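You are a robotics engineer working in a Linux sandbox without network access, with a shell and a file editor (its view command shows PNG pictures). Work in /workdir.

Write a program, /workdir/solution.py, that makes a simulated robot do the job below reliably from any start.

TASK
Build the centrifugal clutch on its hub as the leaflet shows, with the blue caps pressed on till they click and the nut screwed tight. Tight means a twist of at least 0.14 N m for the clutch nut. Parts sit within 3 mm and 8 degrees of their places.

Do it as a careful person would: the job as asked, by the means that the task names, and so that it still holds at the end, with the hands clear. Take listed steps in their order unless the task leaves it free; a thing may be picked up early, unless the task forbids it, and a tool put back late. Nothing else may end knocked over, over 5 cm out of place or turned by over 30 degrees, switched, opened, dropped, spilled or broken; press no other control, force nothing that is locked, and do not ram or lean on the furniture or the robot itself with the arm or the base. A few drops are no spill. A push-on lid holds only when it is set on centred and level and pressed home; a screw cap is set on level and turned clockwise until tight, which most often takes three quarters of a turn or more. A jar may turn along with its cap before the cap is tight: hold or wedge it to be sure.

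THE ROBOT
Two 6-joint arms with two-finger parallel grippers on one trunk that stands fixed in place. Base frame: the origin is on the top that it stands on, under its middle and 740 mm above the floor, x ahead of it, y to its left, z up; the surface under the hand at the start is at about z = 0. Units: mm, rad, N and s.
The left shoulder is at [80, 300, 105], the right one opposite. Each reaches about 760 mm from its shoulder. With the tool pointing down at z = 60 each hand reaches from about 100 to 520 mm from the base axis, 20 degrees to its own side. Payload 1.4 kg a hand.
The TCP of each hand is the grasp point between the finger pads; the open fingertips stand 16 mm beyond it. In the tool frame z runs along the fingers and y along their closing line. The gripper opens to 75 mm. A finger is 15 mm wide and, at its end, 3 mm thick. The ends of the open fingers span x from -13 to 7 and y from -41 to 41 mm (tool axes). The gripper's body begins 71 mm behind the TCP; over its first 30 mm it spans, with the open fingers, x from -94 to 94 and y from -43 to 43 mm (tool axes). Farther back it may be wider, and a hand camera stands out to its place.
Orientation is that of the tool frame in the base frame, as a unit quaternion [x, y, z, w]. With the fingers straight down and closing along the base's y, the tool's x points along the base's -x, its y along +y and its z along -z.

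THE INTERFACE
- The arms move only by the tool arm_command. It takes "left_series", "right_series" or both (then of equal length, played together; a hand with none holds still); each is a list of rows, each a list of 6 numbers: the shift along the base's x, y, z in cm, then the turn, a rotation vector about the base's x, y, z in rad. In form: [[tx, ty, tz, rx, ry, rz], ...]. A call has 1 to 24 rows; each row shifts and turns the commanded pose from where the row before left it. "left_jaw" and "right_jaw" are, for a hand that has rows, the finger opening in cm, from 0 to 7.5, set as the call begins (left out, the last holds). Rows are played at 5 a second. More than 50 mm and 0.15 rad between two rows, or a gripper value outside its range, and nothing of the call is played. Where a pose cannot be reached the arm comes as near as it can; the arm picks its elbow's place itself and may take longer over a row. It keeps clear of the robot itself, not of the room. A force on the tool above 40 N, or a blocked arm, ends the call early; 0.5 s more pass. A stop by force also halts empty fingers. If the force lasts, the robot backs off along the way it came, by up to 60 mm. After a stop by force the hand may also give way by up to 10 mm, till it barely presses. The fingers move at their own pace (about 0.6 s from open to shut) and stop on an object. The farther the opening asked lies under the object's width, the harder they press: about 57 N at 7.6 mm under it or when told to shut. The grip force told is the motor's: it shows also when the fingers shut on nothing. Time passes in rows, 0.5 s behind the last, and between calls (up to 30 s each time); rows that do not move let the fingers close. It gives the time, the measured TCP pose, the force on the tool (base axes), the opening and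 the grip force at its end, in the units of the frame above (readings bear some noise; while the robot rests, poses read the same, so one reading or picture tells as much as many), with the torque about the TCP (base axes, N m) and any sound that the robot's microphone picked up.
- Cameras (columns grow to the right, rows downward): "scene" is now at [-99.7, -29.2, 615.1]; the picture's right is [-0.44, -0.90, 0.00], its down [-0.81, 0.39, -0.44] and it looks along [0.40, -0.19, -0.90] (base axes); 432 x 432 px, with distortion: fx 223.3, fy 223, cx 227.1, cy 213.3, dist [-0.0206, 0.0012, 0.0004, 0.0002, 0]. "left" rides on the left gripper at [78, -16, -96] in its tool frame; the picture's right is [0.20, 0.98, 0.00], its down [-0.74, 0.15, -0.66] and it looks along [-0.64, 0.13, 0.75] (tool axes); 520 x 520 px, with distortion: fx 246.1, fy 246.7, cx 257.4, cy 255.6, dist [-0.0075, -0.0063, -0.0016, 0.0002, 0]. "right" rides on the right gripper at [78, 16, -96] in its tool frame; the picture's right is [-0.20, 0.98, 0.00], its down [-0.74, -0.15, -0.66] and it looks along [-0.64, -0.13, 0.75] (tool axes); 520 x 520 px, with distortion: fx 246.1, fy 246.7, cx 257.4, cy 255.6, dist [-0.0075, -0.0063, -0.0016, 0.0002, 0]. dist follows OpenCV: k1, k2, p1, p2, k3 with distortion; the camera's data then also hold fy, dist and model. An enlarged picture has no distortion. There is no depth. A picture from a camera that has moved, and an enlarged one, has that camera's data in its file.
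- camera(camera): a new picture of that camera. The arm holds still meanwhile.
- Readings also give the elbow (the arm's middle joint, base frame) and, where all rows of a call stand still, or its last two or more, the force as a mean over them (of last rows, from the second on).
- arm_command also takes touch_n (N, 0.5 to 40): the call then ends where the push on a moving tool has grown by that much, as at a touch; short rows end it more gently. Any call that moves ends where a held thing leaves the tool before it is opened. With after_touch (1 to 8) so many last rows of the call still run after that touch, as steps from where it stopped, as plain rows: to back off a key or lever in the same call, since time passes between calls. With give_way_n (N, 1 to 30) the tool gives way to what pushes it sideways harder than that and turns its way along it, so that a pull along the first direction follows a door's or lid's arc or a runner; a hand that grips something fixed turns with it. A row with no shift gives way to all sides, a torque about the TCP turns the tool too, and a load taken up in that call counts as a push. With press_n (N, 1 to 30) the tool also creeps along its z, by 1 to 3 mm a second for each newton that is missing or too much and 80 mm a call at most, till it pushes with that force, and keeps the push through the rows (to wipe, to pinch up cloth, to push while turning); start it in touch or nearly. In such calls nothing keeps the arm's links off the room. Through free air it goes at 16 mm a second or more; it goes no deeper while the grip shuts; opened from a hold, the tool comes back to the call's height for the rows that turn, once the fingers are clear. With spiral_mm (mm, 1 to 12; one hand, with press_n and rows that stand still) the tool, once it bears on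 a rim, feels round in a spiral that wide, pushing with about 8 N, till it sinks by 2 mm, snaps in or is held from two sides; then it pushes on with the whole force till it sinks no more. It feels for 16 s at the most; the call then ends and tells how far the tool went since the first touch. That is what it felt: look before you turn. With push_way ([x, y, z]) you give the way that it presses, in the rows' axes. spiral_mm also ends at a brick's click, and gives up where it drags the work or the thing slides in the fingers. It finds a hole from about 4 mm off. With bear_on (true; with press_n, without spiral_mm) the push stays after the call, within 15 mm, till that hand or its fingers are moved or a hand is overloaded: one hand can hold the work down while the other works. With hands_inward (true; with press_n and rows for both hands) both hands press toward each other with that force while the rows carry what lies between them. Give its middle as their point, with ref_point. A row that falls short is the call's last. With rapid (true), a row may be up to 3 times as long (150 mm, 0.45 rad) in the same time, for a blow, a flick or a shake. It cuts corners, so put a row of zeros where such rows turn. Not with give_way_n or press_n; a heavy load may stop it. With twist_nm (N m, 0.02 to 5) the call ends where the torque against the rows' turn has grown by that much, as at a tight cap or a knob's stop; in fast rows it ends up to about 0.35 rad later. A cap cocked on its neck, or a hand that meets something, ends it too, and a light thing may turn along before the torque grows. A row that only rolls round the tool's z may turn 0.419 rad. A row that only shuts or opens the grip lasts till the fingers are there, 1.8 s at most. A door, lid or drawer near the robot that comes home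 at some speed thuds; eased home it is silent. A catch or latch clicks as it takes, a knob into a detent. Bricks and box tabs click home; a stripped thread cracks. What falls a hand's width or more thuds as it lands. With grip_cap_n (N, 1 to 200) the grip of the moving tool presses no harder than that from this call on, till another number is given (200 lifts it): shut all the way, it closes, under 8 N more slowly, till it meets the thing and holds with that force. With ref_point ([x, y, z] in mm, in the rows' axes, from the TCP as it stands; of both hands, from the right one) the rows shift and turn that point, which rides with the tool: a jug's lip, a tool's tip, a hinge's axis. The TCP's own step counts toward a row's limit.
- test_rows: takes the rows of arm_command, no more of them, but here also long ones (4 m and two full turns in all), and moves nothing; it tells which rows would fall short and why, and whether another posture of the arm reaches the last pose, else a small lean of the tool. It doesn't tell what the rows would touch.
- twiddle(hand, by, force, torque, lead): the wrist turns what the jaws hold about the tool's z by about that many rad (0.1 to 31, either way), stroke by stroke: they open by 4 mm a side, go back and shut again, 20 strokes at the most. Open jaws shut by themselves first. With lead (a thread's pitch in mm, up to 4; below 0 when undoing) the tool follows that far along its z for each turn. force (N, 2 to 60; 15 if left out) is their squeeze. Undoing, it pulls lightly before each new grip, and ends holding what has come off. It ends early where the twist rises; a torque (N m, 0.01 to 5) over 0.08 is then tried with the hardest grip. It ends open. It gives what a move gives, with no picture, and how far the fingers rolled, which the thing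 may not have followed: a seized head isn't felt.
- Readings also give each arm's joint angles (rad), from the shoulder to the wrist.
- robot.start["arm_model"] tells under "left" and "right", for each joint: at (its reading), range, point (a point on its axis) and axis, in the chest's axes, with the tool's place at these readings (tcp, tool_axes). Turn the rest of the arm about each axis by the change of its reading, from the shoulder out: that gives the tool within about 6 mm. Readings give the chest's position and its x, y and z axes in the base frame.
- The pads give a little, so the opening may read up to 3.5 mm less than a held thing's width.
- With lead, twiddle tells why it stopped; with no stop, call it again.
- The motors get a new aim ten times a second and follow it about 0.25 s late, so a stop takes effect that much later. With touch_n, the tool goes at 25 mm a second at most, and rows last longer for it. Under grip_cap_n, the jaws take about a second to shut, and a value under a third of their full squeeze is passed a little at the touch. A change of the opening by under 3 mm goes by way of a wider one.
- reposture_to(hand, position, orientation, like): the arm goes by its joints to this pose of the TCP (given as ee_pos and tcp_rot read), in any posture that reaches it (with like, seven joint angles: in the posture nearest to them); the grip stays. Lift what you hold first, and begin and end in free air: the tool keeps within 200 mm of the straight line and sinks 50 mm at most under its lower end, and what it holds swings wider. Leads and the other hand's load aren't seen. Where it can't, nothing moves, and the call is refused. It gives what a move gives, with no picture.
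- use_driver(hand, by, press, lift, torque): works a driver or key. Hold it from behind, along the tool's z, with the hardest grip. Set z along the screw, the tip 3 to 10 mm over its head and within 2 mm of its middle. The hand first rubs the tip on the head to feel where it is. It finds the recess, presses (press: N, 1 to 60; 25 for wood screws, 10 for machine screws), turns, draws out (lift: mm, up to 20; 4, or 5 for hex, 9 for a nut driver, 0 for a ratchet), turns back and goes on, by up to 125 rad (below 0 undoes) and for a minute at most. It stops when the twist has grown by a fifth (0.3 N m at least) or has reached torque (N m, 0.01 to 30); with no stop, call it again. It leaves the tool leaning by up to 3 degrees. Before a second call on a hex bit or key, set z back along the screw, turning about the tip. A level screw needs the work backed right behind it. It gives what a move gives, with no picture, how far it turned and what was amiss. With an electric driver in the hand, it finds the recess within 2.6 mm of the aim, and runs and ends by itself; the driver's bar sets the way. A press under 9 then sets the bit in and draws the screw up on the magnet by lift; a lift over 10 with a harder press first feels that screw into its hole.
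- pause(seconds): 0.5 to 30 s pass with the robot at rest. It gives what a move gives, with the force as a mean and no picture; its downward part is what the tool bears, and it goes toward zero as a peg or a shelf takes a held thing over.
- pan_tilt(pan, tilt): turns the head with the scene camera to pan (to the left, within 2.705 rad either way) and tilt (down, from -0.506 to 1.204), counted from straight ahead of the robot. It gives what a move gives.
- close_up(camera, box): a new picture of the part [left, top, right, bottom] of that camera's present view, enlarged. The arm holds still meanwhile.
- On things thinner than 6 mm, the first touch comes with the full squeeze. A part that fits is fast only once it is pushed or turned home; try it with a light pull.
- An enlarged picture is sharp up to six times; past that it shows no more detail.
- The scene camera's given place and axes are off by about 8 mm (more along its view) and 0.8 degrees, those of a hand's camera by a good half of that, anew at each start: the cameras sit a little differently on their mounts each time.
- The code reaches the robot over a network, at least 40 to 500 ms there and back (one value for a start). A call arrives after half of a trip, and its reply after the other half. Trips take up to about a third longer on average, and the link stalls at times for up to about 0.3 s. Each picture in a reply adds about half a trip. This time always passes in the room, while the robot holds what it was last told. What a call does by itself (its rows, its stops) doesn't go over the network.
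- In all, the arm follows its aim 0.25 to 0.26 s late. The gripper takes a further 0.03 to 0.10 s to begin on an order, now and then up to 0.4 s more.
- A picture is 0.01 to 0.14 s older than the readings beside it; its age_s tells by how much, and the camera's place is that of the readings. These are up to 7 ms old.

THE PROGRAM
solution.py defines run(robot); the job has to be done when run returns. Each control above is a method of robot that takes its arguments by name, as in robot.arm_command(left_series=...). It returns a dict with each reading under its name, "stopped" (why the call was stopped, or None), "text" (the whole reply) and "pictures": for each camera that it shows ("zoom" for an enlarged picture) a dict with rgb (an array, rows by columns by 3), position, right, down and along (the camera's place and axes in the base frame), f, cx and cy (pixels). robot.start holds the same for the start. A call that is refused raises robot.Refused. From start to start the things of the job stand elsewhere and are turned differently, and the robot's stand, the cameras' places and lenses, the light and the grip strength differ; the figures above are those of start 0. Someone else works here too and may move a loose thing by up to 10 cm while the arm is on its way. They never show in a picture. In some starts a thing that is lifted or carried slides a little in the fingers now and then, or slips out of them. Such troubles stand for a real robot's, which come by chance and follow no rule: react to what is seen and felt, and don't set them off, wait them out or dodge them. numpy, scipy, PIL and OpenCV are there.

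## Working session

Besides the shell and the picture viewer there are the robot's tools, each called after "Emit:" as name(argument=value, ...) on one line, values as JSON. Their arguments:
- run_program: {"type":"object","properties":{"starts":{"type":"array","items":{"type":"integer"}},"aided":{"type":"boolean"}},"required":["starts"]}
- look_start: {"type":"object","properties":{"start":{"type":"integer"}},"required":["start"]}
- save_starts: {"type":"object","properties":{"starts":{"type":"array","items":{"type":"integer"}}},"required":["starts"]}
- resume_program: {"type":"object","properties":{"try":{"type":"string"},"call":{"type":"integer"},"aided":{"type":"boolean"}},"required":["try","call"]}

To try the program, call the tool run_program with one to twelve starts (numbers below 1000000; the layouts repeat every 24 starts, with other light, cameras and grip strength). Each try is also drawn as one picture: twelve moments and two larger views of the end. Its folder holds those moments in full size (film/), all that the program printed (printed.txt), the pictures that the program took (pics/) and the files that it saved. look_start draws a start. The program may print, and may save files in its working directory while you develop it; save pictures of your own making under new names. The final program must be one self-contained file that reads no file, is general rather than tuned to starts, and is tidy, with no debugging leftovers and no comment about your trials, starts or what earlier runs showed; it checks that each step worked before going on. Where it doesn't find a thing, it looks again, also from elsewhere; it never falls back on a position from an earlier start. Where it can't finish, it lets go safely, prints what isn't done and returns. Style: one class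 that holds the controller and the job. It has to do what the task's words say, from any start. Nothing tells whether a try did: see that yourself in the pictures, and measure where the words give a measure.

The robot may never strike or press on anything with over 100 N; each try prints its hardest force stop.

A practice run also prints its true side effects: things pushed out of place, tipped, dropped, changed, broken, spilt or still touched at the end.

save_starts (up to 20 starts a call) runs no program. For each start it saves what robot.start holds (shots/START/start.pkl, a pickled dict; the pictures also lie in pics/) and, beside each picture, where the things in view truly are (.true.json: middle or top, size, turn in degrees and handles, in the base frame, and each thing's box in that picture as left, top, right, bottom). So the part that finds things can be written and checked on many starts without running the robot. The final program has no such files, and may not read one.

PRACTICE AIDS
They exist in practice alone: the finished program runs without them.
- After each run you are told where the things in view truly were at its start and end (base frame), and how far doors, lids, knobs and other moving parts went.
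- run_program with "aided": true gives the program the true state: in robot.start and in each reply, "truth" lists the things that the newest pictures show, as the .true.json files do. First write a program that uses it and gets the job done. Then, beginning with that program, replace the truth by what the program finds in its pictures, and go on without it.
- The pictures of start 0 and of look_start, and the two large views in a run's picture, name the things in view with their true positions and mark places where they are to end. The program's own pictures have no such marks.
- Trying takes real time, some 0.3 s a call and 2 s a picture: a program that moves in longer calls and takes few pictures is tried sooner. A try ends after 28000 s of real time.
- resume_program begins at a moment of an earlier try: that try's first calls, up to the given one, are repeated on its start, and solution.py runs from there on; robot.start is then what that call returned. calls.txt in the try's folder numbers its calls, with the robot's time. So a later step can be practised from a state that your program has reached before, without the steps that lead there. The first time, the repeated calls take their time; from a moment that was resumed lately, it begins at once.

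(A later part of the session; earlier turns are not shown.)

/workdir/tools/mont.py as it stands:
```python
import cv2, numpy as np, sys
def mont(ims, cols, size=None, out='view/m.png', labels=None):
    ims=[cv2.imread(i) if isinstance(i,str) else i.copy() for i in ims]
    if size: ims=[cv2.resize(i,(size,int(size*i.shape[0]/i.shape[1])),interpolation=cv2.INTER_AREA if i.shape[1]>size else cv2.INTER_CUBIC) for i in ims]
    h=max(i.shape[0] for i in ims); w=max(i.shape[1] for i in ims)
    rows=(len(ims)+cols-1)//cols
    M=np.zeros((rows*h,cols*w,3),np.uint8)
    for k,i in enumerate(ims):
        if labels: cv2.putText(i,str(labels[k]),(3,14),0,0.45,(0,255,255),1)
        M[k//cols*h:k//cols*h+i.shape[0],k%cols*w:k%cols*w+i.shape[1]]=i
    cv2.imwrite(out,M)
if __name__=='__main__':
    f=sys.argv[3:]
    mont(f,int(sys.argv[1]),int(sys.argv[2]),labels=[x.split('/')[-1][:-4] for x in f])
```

View /workdir/view/m.png

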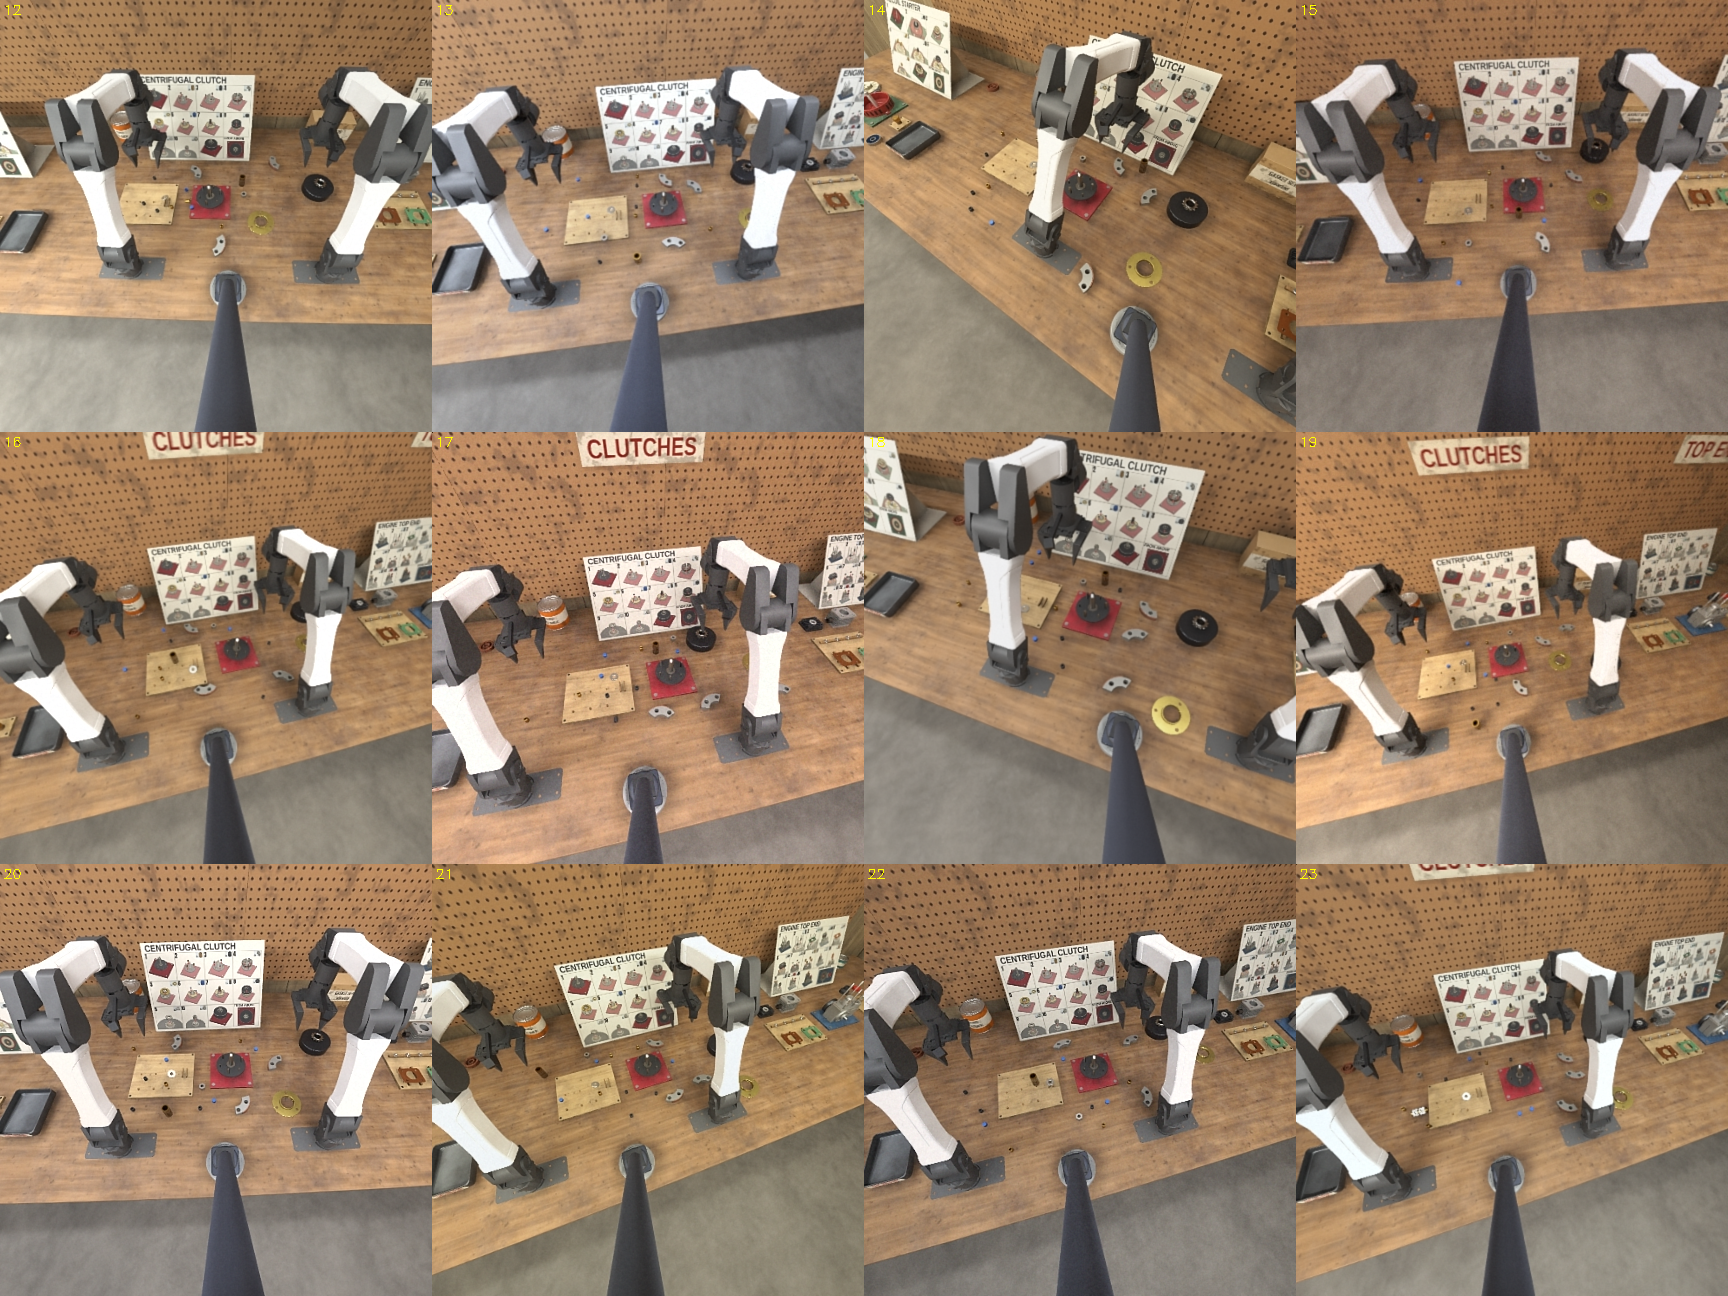

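View /workdir/view/a.png

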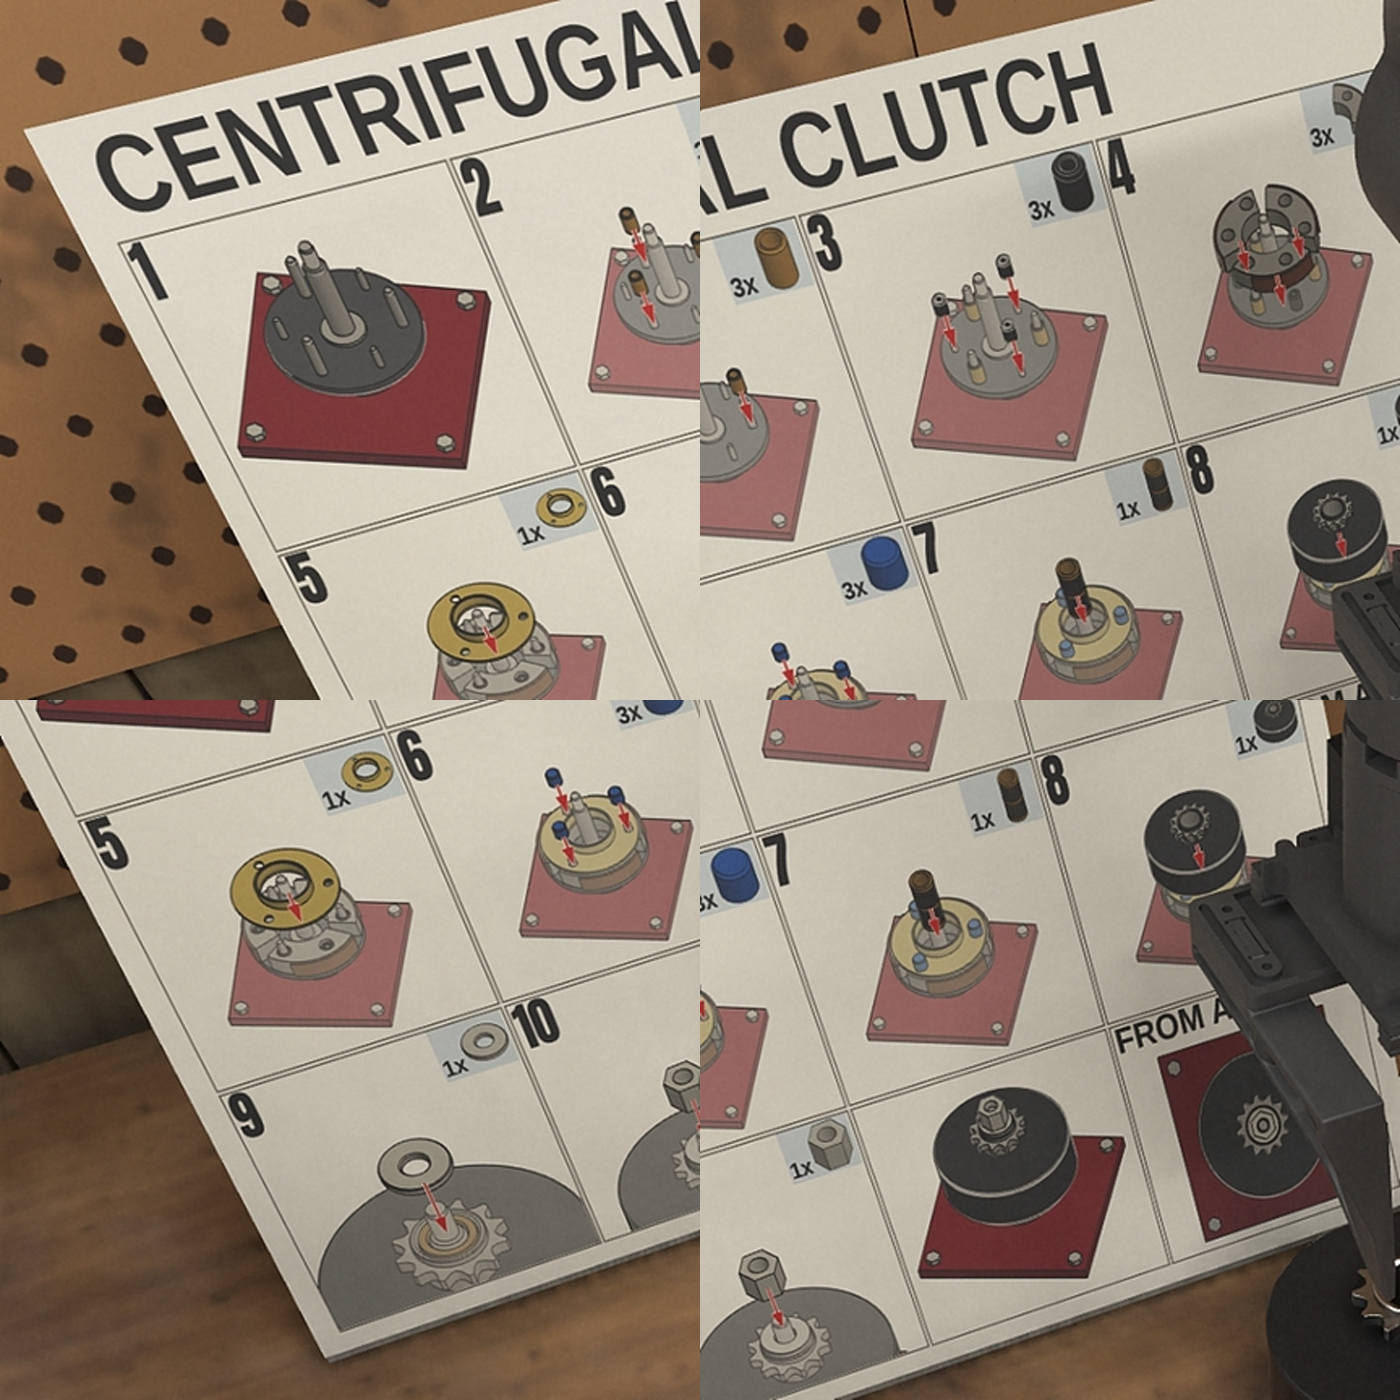

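```bash
cd /workdir; python3 - <<'E'
import sys,glob,json; sys.path.insert(0,'tools')
from mont import *
f=sorted(glob.glob('runs/003_start0/pics/*zoom*.png'))
mont(f[5:8],3,600,out='view/a.png')
from collections import defaultdict
D=defaultdict(list)
for s in range(24):
    seen=set()
    for c in ['scene','left','right']:
        for t in json.load(open(f'shots/{s}/pics/000_{c}.true.json'))['things']:
            k=(t['name'],tuple(t['centre']))
            if k in seen: continue
            seen.add(k); D[t['name']].append((s,t))
for n,l in D.items():
    print(n,len(l),set(tuple(t['size']) for s,t in l), set(k for s,t in l for k in t)-{'name','centre','size','yaw','tilt','foot_top_z','box'})
    if len(l)>10 and l[0][1]['size'][2]<50 and 'tray' not in n and 'rusty' not in n: print('   ',' '.join(f"{s}:{t['centre'][0]:.0f},{t['centre'][1]:.0f}"+(f",z{t['foot_top_z'][0]:.0f}" if t['foot_top_z'][0] else '')+(f",t{t['tilt']}" if t['tilt'] else '') for s,t in l))
E
```

```text
clutch shoe 72 {(61.0, 51.0, 16.0)} set()
    0:165,-340 0:434,-150 0:249,-364 1:446,13 1:462,-85 1:129,13 2:81,-75 2:395,-185 2:382,-96 3:161,61 3:439,219 3:400,19 4:412,-479 4:527,-364 4:311,-233 5:442,20 5:143,3 5:125,-128 6:166,-59 6:159,-163 6:468,-191 7:167,-109 7:446,-37 7:405,-194 8:116,-147 8:290,-242 8:347,-415 9:444,-29 9:260,-73 9:352,-77 10:154,-160 10:459,-140 10:422,-346 11:447,71 11:160,66 11:413,-66 12:137,31 12:448,138 12:502,-182 13:173,-92 13:435,-104 13:393,-209 14:414,273 14:47,158 14:357,138 15:126,-81 15:377,-224 15:478,-119 16:178,-266 16:188,10 16:471,27 17:197,-229 17:190,-75 17:195,-457 18:277,32 18:118,40 18:374,13 19:362,-195 19:416,-323 19:174,-54 20:332,-189 20:440,170 20:172,-63 21:202,-305 21:422,-196 21:171,-187 22:165,-275 22:464,-42 22:415,-309 23:153,-255 23:267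,-342 23:358,-338
bronze pivot bush 27 {(12.0, 12.0, 16.0)} set()
    0:255,162,z9 1:202,101 1:89,133 2:422,202 3:469,302 3:377,289 3:359,116,z8 4:244,-540 4:453,-560,z9 5:358,280,z9 6:324,267 6:438,107 6:296,-255 9:468,144 11:396,385,z-2,t90 11:453,372 12:309,157,z-2,t90 15:413,94 17:241,313 18:209,578 18:293,284 19:416,293 20:416,331 20:439,-74 21:425,-122 22:103,178 23:310,295
side plate 23 {(94.0, 94.0, 11.0)} set()
    0:129,-520 1:234,-325 2:174,-496 3:146,-103 4:341,-41 5:228,-375 6:213,-448 8:201,-364 9:157,-189 10:295,-337 11:290,-149 12:229,-111 13:228,-382 14:150,45 15:276,-305 16:297,-422 17:310,-442 18:89,-110 19:259,-238 20:177,-206 21:125,-454 22:287,-564 23:132,-459
needle bearing 24 {(23.0, 22.0, 48.0)} set()
    0:311,-258 1:292,-126 2:428,-3 3:319,576 4:631,-353 5:224,62 6:469,-11 7:448,123 8:140,122 9:225,134 10:52,-85 11:442,191 12:395,-46 13:128,25 14:449,204 15:227,-11 16:324,102,z9 17:428,-102 18:444,174 19:76,106 20:154,172 21:413,250 22:311,79,z9 23:283,240,z-3,t90
sprocket drum 24 {(111.0, 111.0, 48.0)} set()
    0:451,-295 1:411,-319 2:359,-447 3:458,-172 4:-46,-181 5:370,-339 6:390,-397 7:532,-397 8:427,-201 9:393,-267 10:356,-524 11:502,-233 12:374,-333 13:434,-425 14:373,22 15:497,-327 16:453,-476 17:448,-280 18:356,-132 19:207,-409 20:419,-356 21:320,-449 22:447,-447 23:433,-523
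thrust washer 24 {(28.0, 28.0, 3.0)} set()
    0:313,38,z6,t27 1:354,241,z9 2:228,92,z7,t24 3:333,348,z9 4:500,-506,z9 5:306,181,z8,t21 6:275,34,z8,t26 7:342,108,z9 8:249,86,z9 9:316,277,z9 10:291,57,z9 11:251,243,z9 12:316,240,z6,t25 13:325,107,z9 14:267,517,z9 15:252,162,z9 16:272,42,z8,t21 17:341,54,z9 18:259,373,z9 19:326,145,z9,t18 20:294,175,z7,t21 21:304,71,z9,t18 22:298,30,z17 23:293,76,z7,t21
blue retaining cap 42 {(13.0, 13.0, 10.0)} set()
    0:250,111,z9 0:106,170 1:438,174 1:496,235 2:415,163 3:430,354 3:309,402,z9 4:261,-498 4:143,-465 4:177,-399 5:360,353 6:469,163 6:262,160,z9 7:471,-183 7:171,114 8:223,177,z9 8:107,175 9:510,323 9:412,83,t180 10:489,-51 11:308,309,z9 11:398,154 12:360,167,t180 12:271,440 13:305,186,z9 13:490,238 13:276,329 14:31,477 15:397,356 16:333,289 16:496,143 16:438,-133 17:413,-181 17:444,81 18:449,442 19:321,203,z9 19:424,126 20:400,-130 20:356,200,z9 21:317,-234 22:204,254 23:473,40
clutch nut 23 {(19.0, 22.0, 15.0)} set()
    0:264,-263 1:273,-52 2:278,133,z9 3:486,437 5:422,125 6:330,110,z9 7:63,165 8:328,321 9:192,281 10:342,62,z9 11:239,173 12:340,-52 13:213,126,z9 14:379,395 15:134,153 16:467,-69 17:476,-179 18:418,240 19:440,-64 20:242,68 21:452,81 22:152,-39 23:446,240
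hand cleaner tin 16 {(96.0, 96.0, 100.0)} set()
clutch leaflet 20 {(420.0, 193.0, 265.0)} set()
rusty recoil spring 12 {(52.0, 52.0, 13.0)} set()
scrap tray 10 {(120.0, 150.0, 28.0)} set()
gasket set carton 14 {(170.0, 80.0, 110.0)} set()
rubber damper 27 {(12.0, 12.0, 14.0)} set()
    1:490,273 1:346,141,z8 1:437,255 4:533,-561,z9 4:330,-599 4:257,-418,z8 5:420,238 5:312,-152 6:418,-76 6:161,45 7:343,192,z9 8:470,89 9:411,148 11:397,187 11:445,245 12:289,313,z9 12:414,303 14:29,561 15:308,346 15:343,-134 16:427,115 16:329,-269 17:194,58,z-2,t90 18:427,117 22:338,320 23:397,143,z-2,t90 23:418,-122
cylinder head 12 {(78.0, 58.0, 24.0)} set()
    1:445,-555 2:395,-705 3:445,-455 5:445,-655 7:445,-705 9:445,-555 12:445,-555 14:395,-305 15:445,-655 18:445,-455 19:445,-655 20:445,-655
thick head washer 8 {(15.0, 15.0, 3.0)} set()
copper head gasket 2 {(78.0, 58.0, 1.0)} set()
finned cylinder 1 {(93.0, 58.0, 56.0)} set()
```

View /workdir/view/a.png

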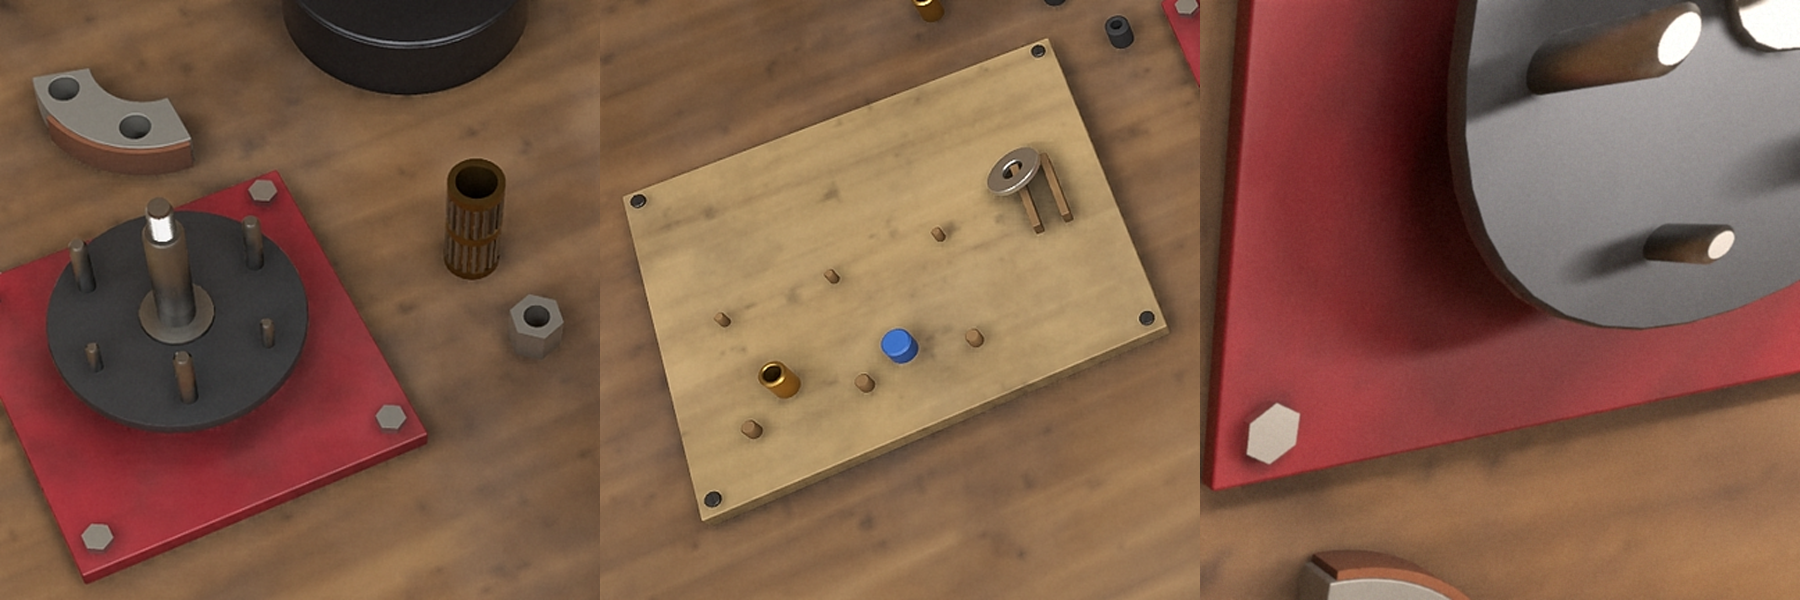

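```bash
cd /workdir; cat > tools/kin.py <<'E'
import numpy as np
from scipy.spatial.transform import Rotation as Rot
def rv(v): return Rot.from_rotvec(v).as_matrix()
def lg(R): return Rot.from_matrix(R).as_rotvec()
def pose(R=np.eye(3),p=(0,0,0)):
    T=np.eye(4); T[:3,:3]=R; T[:3,3]=p; return T
J=[0,1,3,4,5,6]
class Kin:
    def __init__(s,start,side):
        m=start['arm_model'][side]; c=np.array(start['chest position'])
        s.at=np.array(m['at'])[J]; s.rng=np.array(m['range'])[J]
        s.pt=np.array(m['point'])[J]+c; s.ax=np.array(m['axis'])[J]; s.ax/=np.linalg.norm(s.ax,axis=1)[:,None]
        s.T0=pose(Rot.from_matrix(np.array(m['tool_axes']).T).as_matrix(),np.array(m['tcp'])+c)
    def fk(s,q,jac=False):
        T=np.eye(4); A=[];P=[]
        for i in range(6):
            A.append(T[:3,:3]@s.ax[i]); P.append(T[:3,:3]@s.pt[i]+T[:3,3])
            R=rv(s.ax[i]*(q[i]-s.at[i])); T=T@pose(R,s.pt[i]-R@s.pt[i])
        T=T@s.T0
        if not jac: return T
        A=np.array(A);P=np.array(P)
        return T,np.vstack([np.cross(A,T[:3,3]-P).T,A.T])
    def ik(s,T,q):
        q=np.array(q,float); W=np.array([1,1,1,200,200,200.])
        for i in range(60):
            F,Jm=s.fk(q,True); e=np.r_[T[:3,3]-F[:3,3],lg(T[:3,:3]@F[:3,:3].T)]*W
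            if np.linalg.norm(e)<1e-3: break
            Jm=Jm*W[:,None]; d=np.linalg.solve(Jm.T@Jm+25*np.eye(6),Jm.T@e)
            q=np.clip(q+d*min(1,0.4/abs(d).max()),s.rng[:,0],s.rng[:,1])
        return q,np.linalg.norm(e)
DOWN=np.diag([-1.,1,-1])
def tool(p,yaw,tilt): return pose(rv([0,0,yaw])@rv([0,-tilt,0])@DOWN,p)
E
python3 - <<'E'
import sys,pickle; sys.path.insert(0,'tools')
from kin import *
np.set_printoptions(precision=3,suppress=True,linewidth=200)
for s in range(24):
    d=pickle.load(open(f'shots/{s}/start.pkl','rb')); p=d['pictures']
    if s%3==1: print(s,p['scene']['position'],p['scene']['f'],d['head pan, tilt'],p['left']['f'],p['right']['f'],d['left_ee_pos'],d['right_ee_pos'],d['arm_model']['left']['point'][0],d['chest position'])
d=pickle.load(open('shots/0/start.pkl','rb'))
k=Kin(d,'right')
print(k.fk(np.array(d['right_joint angles'])[J]),Rot.from_quat(d['right_tcp_rot']).as_matrix())
for tilt in [-30,-15,0,10,20,30,45,60,80]:
    o=[]
    for z in [10,60,100,140,180]:
        rr=[r for r in range(40,760,10) if k.ik(tool([60+r,-300,z],0,np.radians(tilt)),k.at)[1]<0.1]
        o.append((z,min(rr),max(rr)) if rr else None)
    print(tilt,o)
E
```

```text
1 [-93.7  -8.  614.9] 231.5 [-0.12, 1.114] 246.1 246.1 [397.7, 296.8, 107.2] [397.4, -297.3, 121.1] [60.0, 300.0, -40.9] [0.0, 0.1, 105.0]
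4 [-95.2 -24.6 617. ] 207.3 [-0.363, 1.082] 246.1 246.1 [398.2, 297.0, 112.9] [158.2, -540.6, 119.7] [60.0, 300.0, -40.9] [0.0, 0.1, 105.0]
7 [-89.7 -19.7 620.6] 228.3 [-0.274, 1.031] 246.1 246.1 [397.3, 296.5, 115.7] [395.9, -296.8, 123.0] [60.0, 300.0, -40.9] [0.2, -0.3, 104.9]
10 [-104.1  -23.6  610.1] 189.8 [-0.4, 1.189] 246.1 246.1 [397.4, 296.7, 105.3] [398.6, -297.2, 118.7] [60.0, 300.0, -40.9] [-0.1, -0.1, 105.0]
13 [-86.2  -9.3 622. ] 204.4 [-0.124, 1.012] 246.1 246.1 [397.9, 296.9, 113.4] [398.2, -297.2, 120.0] [60.0, 300.0, -40.9] [-0.1, 0.1, 104.9]
16 [-82.8 -17.8 627.3] 192.9 [-0.227, 0.942] 246.1 246.1 [398.6, 297.4, 118.0] [398.5, -297.3, 120.1] [60.0, 300.0, -40.9] [0.0, 0.1, 105.0]
19 [-82.7 -17.7 627.4] 181.0 [-0.225, 0.942] 246.1 246.1 [394.6, 296.8, 112.9] [398.1, -296.5, 119.1] [60.0, 300.0, -40.9] [-0.0, 0.0, 105.1]
22 [-87.5 -18.1 622.3] 207.7 [-0.244, 1.009] 246.1 246.1 [398.6, 296.6, 112.4] [397.9, -296.9, 120.7] [60.0, 300.0, -40.9] [-0.2, 0.1, 105.0]
[[  -0.999    0.      -0.032  397.159]
 [   0.       1.       0.004 -296.675]
 [   0.032    0.004   -0.999  120.791]
 [   0.       0.       0.       1.   ]] [[-0.999  0.    -0.032]
 [-0.     1.     0.004]
 [ 0.032  0.004 -0.999]]
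-30 [(10, 40, 300), (60, 40, 240), (100, 60, 140), None, None]
-15 [(10, 40, 390), (60, 40, 350), (100, 40, 290), None, None]
0 [(10, 40, 460), (60, 40, 440), (100, 40, 410), (140, 90, 360), (180, 220, 230)]
10 [(10, 40, 510), (60, 40, 490), (100, 40, 470), (140, 70, 440), (180, 120, 380)]
20 [(10, 40, 550), (60, 40, 530), (100, 40, 520), (140, 60, 490), (180, 90, 460)]
30 [(10, 60, 600), (60, 40, 580), (100, 40, 560), (140, 50, 540), (180, 70, 510)]
45 [(10, 130, 660), (60, 100, 650), (100, 70, 630), (140, 40, 610), (180, 50, 590)]
60 [(10, 270, 710), (60, 180, 700), (100, 150, 690), (140, 120, 680), (180, 60, 660)]
80 [(10, 390, 750), (60, 330, 750), (100, 280, 750), (140, 220, 750), (180, 190, 730)]
```

```bash
cd /workdir; cat > solution.py <<'E'
import numpy as np, time, os
from scipy.spatial.transform import Rotation as Rot
def run(robot):
    print(os.getcwd(), [m for m in dir(robot) if m[0]!='_'])
    def show(t,r):
        w=np.degrees((Rot.from_quat(r['right_tcp_rot'])*Rot.from_quat([0,1,0,0]).inv()).as_rotvec()).round(1)
        print(t,r['clock'],r['right_ee_pos'],w,np.round(np.array(r['right_joint angles'])[[0,1,3,4,5,6]]*1000).astype(int),r['right_ft_force'],r['stopped'] or '')
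    show('s',robot.start)
    t=time.time()
    r=robot.arm_command(right_series=[[0,0,0,0,0,0]]); show('0',r); print(r.keys(), r['pictures'].keys())
    for ax in range(3):
        for sg,n in ((1,5),(-1,8)):
            for i in range(n):
                row=[0]*6; row[ax]=0.2*sg
                r=robot.arm_command(right_series=[row]); show(f'{ax}{sg:+d}',r)
    print(time.time()-t)
    print(robot.test_rows(right_series=[[0,0,10,0,0,0]])['text'])
    r=robot.arm_command(right_series=[[0,0,0,0,0,0]]*3,right_jaw=0); print(r['right_opening'],r['right_grip_force'])
    t=time.time()
    robot.camera(camera='right')
    robot.close_up(camera='right',box=[170,130,350,310])
    print(time.time()-t)
E
```

```text
(no output)
```

Emit:
run_program(starts=[0])

```text
start 0: the program ran to its end; ended at 50 s after 44 calls; force stops 0; side effects: none; picture: runs/004_start0/film.png
truly, at the start (base frame, mm): clutch shoe middle [165.0, -340.0, 8.0], turned -107.0 degrees; clutch shoe middle [434.0, -150.0, 8.0], turned 77.0 degrees; bronze pivot bush middle [255.0, 162.0, 17.0], turned -33.0 degrees; clutch shoe middle [249.0, -364.0, 8.0], turned -4.0 degrees; side plate middle [129.0, -520.0, 6.0], turned 174.0 degrees; needle bearing middle [311.0, -258.0, 24.0], turned 56.0 degrees; sprocket drum middle [451.0, -295.0, 24.0], turned 9.0 degrees; thrust washer middle [313.0, 38.0, 16.0], turned -103.0 degrees; blue retaining cap middle [250.0, 111.0, 14.0], turned -120.0 degrees; blue retaining cap middle [106.0, 170.0, 5.0], turned 134.0 degrees; clutch nut middle [264.0, -263.0, 8.0], turned 19.0 degrees; hand cleaner tin middle [665.0, 270.0, 50.0], turned -100.0 degrees; clutch leaflet middle [629.0, -130.0, 133.0], turned -90.0 degrees;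 rusty recoil spring middle [570.0, 520.0, 7.0], turned -90.0 degrees; scrap tray middle [170.0, 515.0, 14.0], turned -90.0 degrees; gasket set carton middle [675.0, -630.0, 55.0], turned -94.0 degrees
truly, at the end (base frame, mm): clutch shoe middle [165.0, -340.0, 8.0], turned -107.0 degrees; clutch shoe middle [434.0, -150.0, 8.0], turned 77.0 degrees; bronze pivot bush middle [255.0, 162.0, 17.0], turned -33.0 degrees; clutch shoe middle [249.0, -364.0, 8.0], turned -4.0 degrees; side plate middle [129.0, -520.0, 6.0], turned 174.0 degrees; needle bearing middle [311.0, -258.0, 24.0], turned 56.0 degrees; sprocket drum middle [451.0, -295.0, 24.0], turned 9.0 degrees; thrust washer middle [313.0, 38.0, 16.0], turned -103.0 degrees; blue retaining cap middle [250.0, 111.0, 14.0], turned -120.0 degrees; blue retaining cap middle [106.0, 170.0, 5.0], turned 134.0 degrees; clutch nut middle [264.0, -263.0, 8.0], turned 19.0 degrees; hand cleaner tin middle [665.0, 270.0, 50.0], turned -100.0 degrees; clutch leaflet middle [629.0, -130.0, 133.0], turned -90.0 degrees; rusty recoil spring middle [570.0, 520.0, 7.0], turned -90.0 degrees; scrap tray middle [170.0, 515.0, 14.0], turned -90.0 degrees; gasket set carton middle [675.0, -630.0, 55.0], turned -94.0 degrees
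3 [390.8, -289.8, 119.9] [0.2 2.1 0.1] [  26  438 1316 1424 1567   24] [0.9, -0.2, -0.7] 
1+1 21.4 [390.7, -287.0, 119.7] [0.2 2.1 0.1] [  33  438 1318 1424 1566   31] [1.3, -0.2, 1.2] 
1-1 22.6 [390.1, -288.4, 120.0] [0.2 2.2 0. ] [  30  438 1318 1426 1567   30] [-0.1, 0.6, -1.5] 
1-1 23.7 [390.8, -289.8, 120.0] [0.2 2.1 0. ] [  26  438 1316 1424 1567   24] [2.4, 0.1, 1.1] 
1-1 24.9 [390.8, -291.6, 119.9] [0.2 2.1 0. ] [  21  438 1316 1424 1567   21] [-1.5, -0.1, -0.3] 
1-1 26.1 [390.7, -293.1, 120.0] [ 0.2  2.1 -0.1] [  16  438 1316 1424 1567   17] [-2.1, 0.5, -0.7] 
1-1 27.3 [390.8, -295.7, 120.0] [0.2 2.2 0. ] [   9  438 1316 1424 1567    9] [-4.9, 0.7, -1.5] 
1-1 28.5 [390.8, -297.4, 120.0] [0.2 2.1 0. ] [   5  438 1318 1424 1567    5] [1.9, 0.3, 0.3] 
1-1 29.7 [390.8, -299.7, 119.0] [0.2 2.1 0. ] [   0  436 1321 1421 1567   -2] [-0.2, 0.9, 0.1] 
1-1 30.8 [390.8, -301.6, 119.2] [0.2 2.1 0. ] [  -5  436 1321 1421 1567   -5] [-0.8, -0.3, -1.4] 
2+1 31.9 [391.1, -302.1, 121.0] [0.2 1.9 0. ] [  -7  436 1314 1426 1567   -7] [-2.0, -0.2, -1.8] 
2+1 33.1 [390.7, -302.0, 122.9] [0.2 2.1 0. ] [  -7  436 1306 1436 1567   -7] [-1.4, 0.3, -0.2] 
2+1 34.5 [391.1, -302.6, 126.1] [0.2 1.9 0. ] [  -9  436 1293 1445 1567   -9] [-1.0, 0.3, -0.4] 
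2+1 35.6 [391.7, -302.3, 129.0] [0.2 1.7 0. ] [  -9  438 1279 1456 1567   -9] [-1.9, -0.2, 0.0] 
2+1 36.8 [391.1, -302.4, 130.7] [0.2 1.9 0. ] [  -9  438 1274 1463 1567   -9] [-1.7, 0.2, -1.0] 
2-1 37.9 [391.6, -302.3, 130.6] [0.2 1.7 0. ] [  -9  436 1274 1461 1567   -9] [1.0, 1.1, -0.1] 
2-1 39.0 [391.4, -302.2, 128.2] [0.2 1.8 0. ] [  -7  436 1283 1452 1567   -9] [0.7, 0.4, 0.0] 
2-1 40.1 [391.4, -302.1, 125.6] [0.2 1.8 0.1] [  -7  436 1295 1442 1567   -9] [0.1, 0.3, 1.5] 
2-1 41.3 [391.5, -302.7, 123.1] [0.2 1.9 0. ] [  -9  436 1306 1433 1567   -9] [3.9, -0.4, 2.0] 
2-1 42.5 [391.0, -302.0, 121.1] [0.2 1.9 0.1] [  -7  436 1314 1426 1567   -9] [1.4, 1.6, 0.8] 
2-1 43.7 [391.3, -302.2, 118.6] [0.2 1.9 0.1] [  -7  436 1323 1415 1567   -9] [2.1, -0.5, 0.9] 
2-1 44.9 [391.3, -302.3, 116.7] [0.2 1.9 0. ] [  -9  436 1333 1407 1567   -9] [2.1, 1.5, 1.7] 
2-1 46.0 [391.1, -302.2, 114.8] [0.2 1.9 0. ] [  -7  436 1339 1401 1567   -9] [1.1, -0.1, 1.9] 
21.010480642318726
right hand would fall short: row 1 (row 1: joint 4 at its end (1 is at the shoulder); short by 68.0 mm and 0.0 rad; no clear posture reaches the last pose from here; it does with the tool turned by [0.0, -0.262, 0.0] rad about the base axes)
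0.0 39.9
1.542616844177246
```

```bash
cd /workdir; head -21 runs/004_start0/printed.txt; ls runs/004_start0/pics | tail -4; python3 tools/mont.py 2 600 $(ls runs/004_start0/pics/*.png | tail -2)
```

```text
/workdir/runs/004_start0 ['Refused', 'start']
s 0.0 [397.3, -296.6, 121.2] [0.2 1.8 0. ] [   7  461 1278 1435 1567    7] [0.8, -0.2, 0.5] 
0 0.9 [397.3, -296.4, 121.2] [0.2 1.8 0.1] [   7  461 1278 1435 1567    7] [-0.7, 0.2, -0.3] 
dict_keys(['stopped', 'text', 'clock', 'left_ee_pos', 'left_tcp_rot', 'left_ft_force', 'left_mean force', 'left_torque', 'left_opening', 'left_grip_force', 'left_joint angles', 'left_elbow', 'right_ee_pos', 'right_tcp_rot', 'right_ft_force', 'right_mean force', 'right_torque', 'right_opening', 'right_grip_force', 'right_joint angles', 'right_elbow', "right joints allow a turn about the tool's z of", 'chest position', 'chest axes', 'head pan, tilt', 'pictures']) dict_keys([])
0+1 2.1 [399.1, -296.6, 121.7] [0.2 1.7 0.1] [   7  466 1267 1438 1567    7] [-3.0, -0.6, -0.4] 
0+1 3.2 [400.9, -296.4, 121.6] [0.2 1.7 0.1] [   7  473 1255 1442 1567    7] [-5.0, 0.5, -2.5] 
0+1 4.4 [403.1, -296.5, 121.4] [0.2 1.6 0.1] [   7  482 1244 1443 1567    7] [-2.1, 0.6, -0.6] 
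0+1 5.5 [404.6, -296.8, 120.9] [0.2 1.6 0. ] [   7  490 1234 1445 1567    5] [-2.4, 0.7, -0.5] 
0+1 6.7 [406.9, -296.4, 121.3] [0.2 1.6 0.1] [   7  499 1216 1454 1567    5] [-2.7, 0.8, -1.1] 
0-1 7.8 [407.1, -296.7, 120.9] [0.2 1.7 0. ] [   7  503 1216 1452 1567    5] [0.8, 0.6, 0.7] 
0-1 9.0 [404.2, -297.3, 119.0] [0.2 2.2 0. ] [   5  497 1232 1450 1567    5] [2.6, 0.8, -0.9] 
0-1 10.1 [402.0, -296.7, 119.7] [0.2 2.1 0.1] [   7  487 1246 1445 1567    5] [1.9, 0.2, 0.6] 
0-1 11.2 [399.3, -295.7, 119.4] [0.2 2.2 0.2] [   9  476 1264 1442 1567    7] [-4.9, -0.5, -2.9] 
0-1 12.4 [397.6, -296.6, 119.7] [0.2 2.1 0.1] [   7  466 1274 1436 1567    5] [2.6, -0.1, 0.6] 
0-1 13.5 [395.4, -296.8, 119.3] [0.2 2.1 0.1] [   7  459 1290 1431 1567    5] [2.1, -0.6, 0.7] 
0-1 14.7 [393.4, -296.6, 119.7] [0.2 2.1 0.1] [   7  447 1304 1428 1567    7] [4.0, -0.3, 0.3] 
0-1 15.8 [391.6, -296.8, 119.5] [0.2 2.2 0.1] [   7  442 1314 1424 1567    5] [1.1, 0.6, -0.2] 
1+1 17.0 [391.2, -295.9, 120.0] [0.2 2.1 0.1] [   9  438 1314 1424 1567    7] [1.3, 0.7, 0.2] 
1+1 18.1 [391.0, -293.8, 119.9] [0.2 2.1 0.1] [  14  438 1316 1424 1567   14] [0.2, -0.6, 1.0] 
1+1 19.2 [390.9, -291.9, 120.0] [0.2 2.1 0.1] [  19  438 1316 1424 1567   19] [3.5, -1.3, 1.8] 
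1+1 20.3 [390.8, -289.8, 119.9] [0.2 2.1 0.1] [  26  438 1316 1424 1567   24] [0.9, -0.2, -0.7] 
051_right.json
051_right.png
052_zoom.json
052_zoom.png
```

View /workdir/view/m.png

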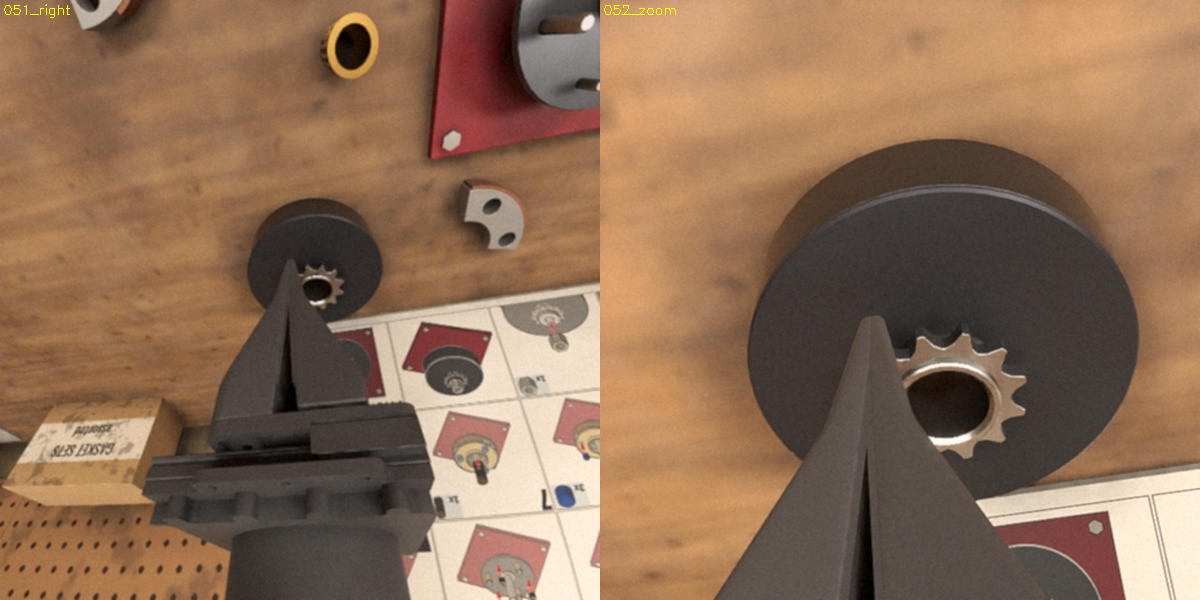

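```bash
cd /workdir; cat > tools/dev.py <<'E'
import numpy as np, pickle, cv2
from kin import *
np.set_printoptions(precision=2,suppress=True,linewidth=200)
def campose(p): return pose(Rot.from_matrix(np.array([p['right'],p['down'],p['along']]).T).as_matrix(),p['position'])
def KD(p): return np.array([[p['f'],0,p['cx']],[0,p.get('fy',p['f']),p['cy']],[0,0,1.]]),np.array(p.get('dist',np.zeros(5)),float)
def proj(p,X,T=None):
    T=campose(p) if T is None else T
    Y=(np.atleast_2d(np.array(X,float))-T[:3,3])@T[:3,:3]
    return cv2.projectPoints(Y,np.zeros(3),np.zeros(3),*KD(p))[0][:,0]
def back(p,uv,z,T=None):
    T=campose(p) if T is None else T
    n=cv2.undistortPoints(np.array(uv,float).reshape(-1,1,2),*KD(p))[:,0]
    d=np.c_[n,np.ones(len(n))]@T[:3,:3].T
    return T[:3,3]+d*((z-T[2,3])/d[:,2:3])
class Dev:
    def __init__(s,robot):
        s.r=robot; s.last=robot.start; s.log=[]
        st=robot.start if 'arm_model' in robot.start else pickle.load(open('/workdir/shots/0/start.pkl','rb'))
        s.kin={h:Kin(st,h) for h in('left','right')}
        s.cmd={h:s.T(h) for h in s.kin}; s.truth={}
        s.note(robot.start)
    def note(s,r):
        for t in r.get('truth',[]) if isinstance(r.get('truth',[]),list) else r['truth']['things']:
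            s.truth[(t['name'],)+tuple(np.round(np.array(t['centre'])/1))]=t
    def T(s,h): return pose(Rot.from_quat(s.last[h+'_tcp_rot']).as_matrix(),s.last[h+'_ee_pos'])
    def q(s,h): return np.array(s.last[h+'_joint angles'])[J]
    def rows(s,h,Ts,**kw):
        for i in range(0,len(Ts),24):
            rows=[]
            for T in Ts[i:i+24]:
                C=s.cmd[h]; rows.append([float(x) for x in np.r_[(T[:3,3]-C[:3,3])/10,lg(T[:3,:3]@C[:3,:3].T)]]); s.cmd[h]=T
            s.last=s.r.arm_command(**{h+'_series':rows},**kw)
            if s.last['stopped']:
                print('STOP',s.last['stopped']); s.cmd[h]=s.T(h); break
        return s.last
    def line(s,h,T,step=40,rot=0.14,**kw):
        C=s.cmd[h]; w=lg(T[:3,:3]@C[:3,:3].T); d=T[:3,3]-C[:3,3]
        n=max(1,int(np.ceil(max(np.linalg.norm(d)/step,np.linalg.norm(w)/rot))))
        return s.rows(h,[pose(rv(w*k/n)@C[:3,:3],C[:3,3]+d*k/n) for k in range(1,n+1)],**kw)
    def by(s,h,d,**kw): return s.line(h,pose(p=d)@s.cmd[h],**kw)
    def jmove(s,h,T,**kw):
        k=s.kin[h]; q0=k.ik(s.cmd[h],s.q(h))[0]; q1,e=k.ik(T,q0)
        if e>1: print('unreachable',e); return None
        n=max(1,int(np.ceil(np.abs(q1-q0).max()/0.14)))
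        while True:
            Ts=[k.fk(q0+(q1-q0)*i/n) for i in range(n+1)]; Ts[0]=s.cmd[h]
            if all(np.linalg.norm(a[:3,3]-b[:3,3])<48 and np.linalg.norm(lg(a[:3,:3]@b[:3,:3].T))<0.145 for a,b in zip(Ts,Ts[1:])): break
            n+=1
        return s.rows(h,Ts[1:],**kw)
    def jaw(s,h,mm,n=1,**kw): return s.rows(h,[s.cmd[h]]*n,**{h+'_jaw':mm/10},**kw)
    def keep(s,r,p,c,tag):
        s.note(r); p=dict(p); p['cam']=c; p['tag']=tag; p['state']={k:v for k,v in s.last.items() if k not in('pictures','text','truth')}; p['truth']=r.get('truth')
        e=dict(p); e['rgb']=cv2.imencode('.png',p['rgb'])[1]; s.log.append(e); return p
    def pic(s,c,tag=''):
        r=s.r.camera(camera=c); return s.keep(r,r['pictures'][c],c,tag)
    def zoom(s,c,uv,size,tag=''):
        W=432 if c=='scene' else 520; size=int(min(size,W))
        l,t=[int(np.clip(round(x-size/2),0,W-size)) for x in uv]
        r=s.r.close_up(camera=c,box=[l,t,l+size,t+size]); p=dict(r['pictures']['zoom']); p['box']=(l,t,size); return s.keep(r,p,c,tag)
    def save(s): pickle.dump(dict(log=s.log,truth=s.truth,start={k:v for k,v in s.r.start.items() if k!='pictures'}),open('log.pkl','wb'))
def load(f):
    d=pickle.load(open(f,'rb'))
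    for p in d['log']: p['rgb']=cv2.imdecode(p['rgb'],1)
    return d
def findhub(p):
    hsv=cv2.cvtColor(p['rgb'],cv2.COLOR_RGB2HSV)
    m=(((hsv[...,0]>168)|(hsv[...,0]<3))&(hsv[...,1]>110)&(hsv[...,2]>60)).astype(np.uint8)
    v,u=np.nonzero(m); X=back(p,np.c_[u,v],8)[:,:2]; X=X[(X[:,0]>100)&(X[:,0]<480)&(abs(X[:,1])<520)]
    c=np.median(X,0)
    for i in range(3): c=np.array(cv2.minAreaRect(X[np.linalg.norm(X-c,axis=1)<115].astype(np.float32))[0])
    return c
E
cat > solution.py <<'E'
import sys; sys.path.insert(0,'/workdir/tools')
from dev import *
def run(robot):
    d=Dev(robot); h='right'
    sp=robot.start['pictures']['scene']
    c=findhub(sp); print(c)
    B=np.array([60,-300.]); az=np.arctan2(*(c-B)[::-1])
    d.by(h,[-60,0,30])
    for yaw,tilt,z,off in [(0,15,135,0),(0,5,140,20),(0,0,130,60),(50,10,135,0),(95,0,135,0),(0,35,135,0),(0,50,125,30),(-50,10,135,0),(-95,0,135,0),(0,20,190,30)]:
        a=az+np.radians(yaw)
        T=tool([*(c+(off+30)*np.array([np.cos(a),np.sin(a)])),z],a,np.radians(tilt))
        if d.jmove(h,T) is None: continue
        d.jaw(h,75,2)
        print(d.T(h)[:3,3]-T[:3,3],np.degrees(lg(d.T(h)[:3,:3]@T[:3,:3].T)))
        p=d.pic(h,'hub'); uv=proj(p,[*c,40])[0]
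        d.zoom(h,uv,200,'hub')
    # fingers before the scene camera
    d.jmove(h,tool([300,-300,300],0,1.0))
    for k,R in enumerate([rv([0,0,np.pi/2])@rv([0,-np.pi/2,0])@DOWN@rv([0,0,a]) for a in (np.pi/4,-np.pi/4)]):
        T=pose(R,[130,-20,385])
        if d.jmove(h,T,right_jaw=1.2) is None: continue
        d.zoom('scene',proj(sp,[130,-40,385])[0],72,'finger')
    d.save()
E
```

```text
(no output)
```

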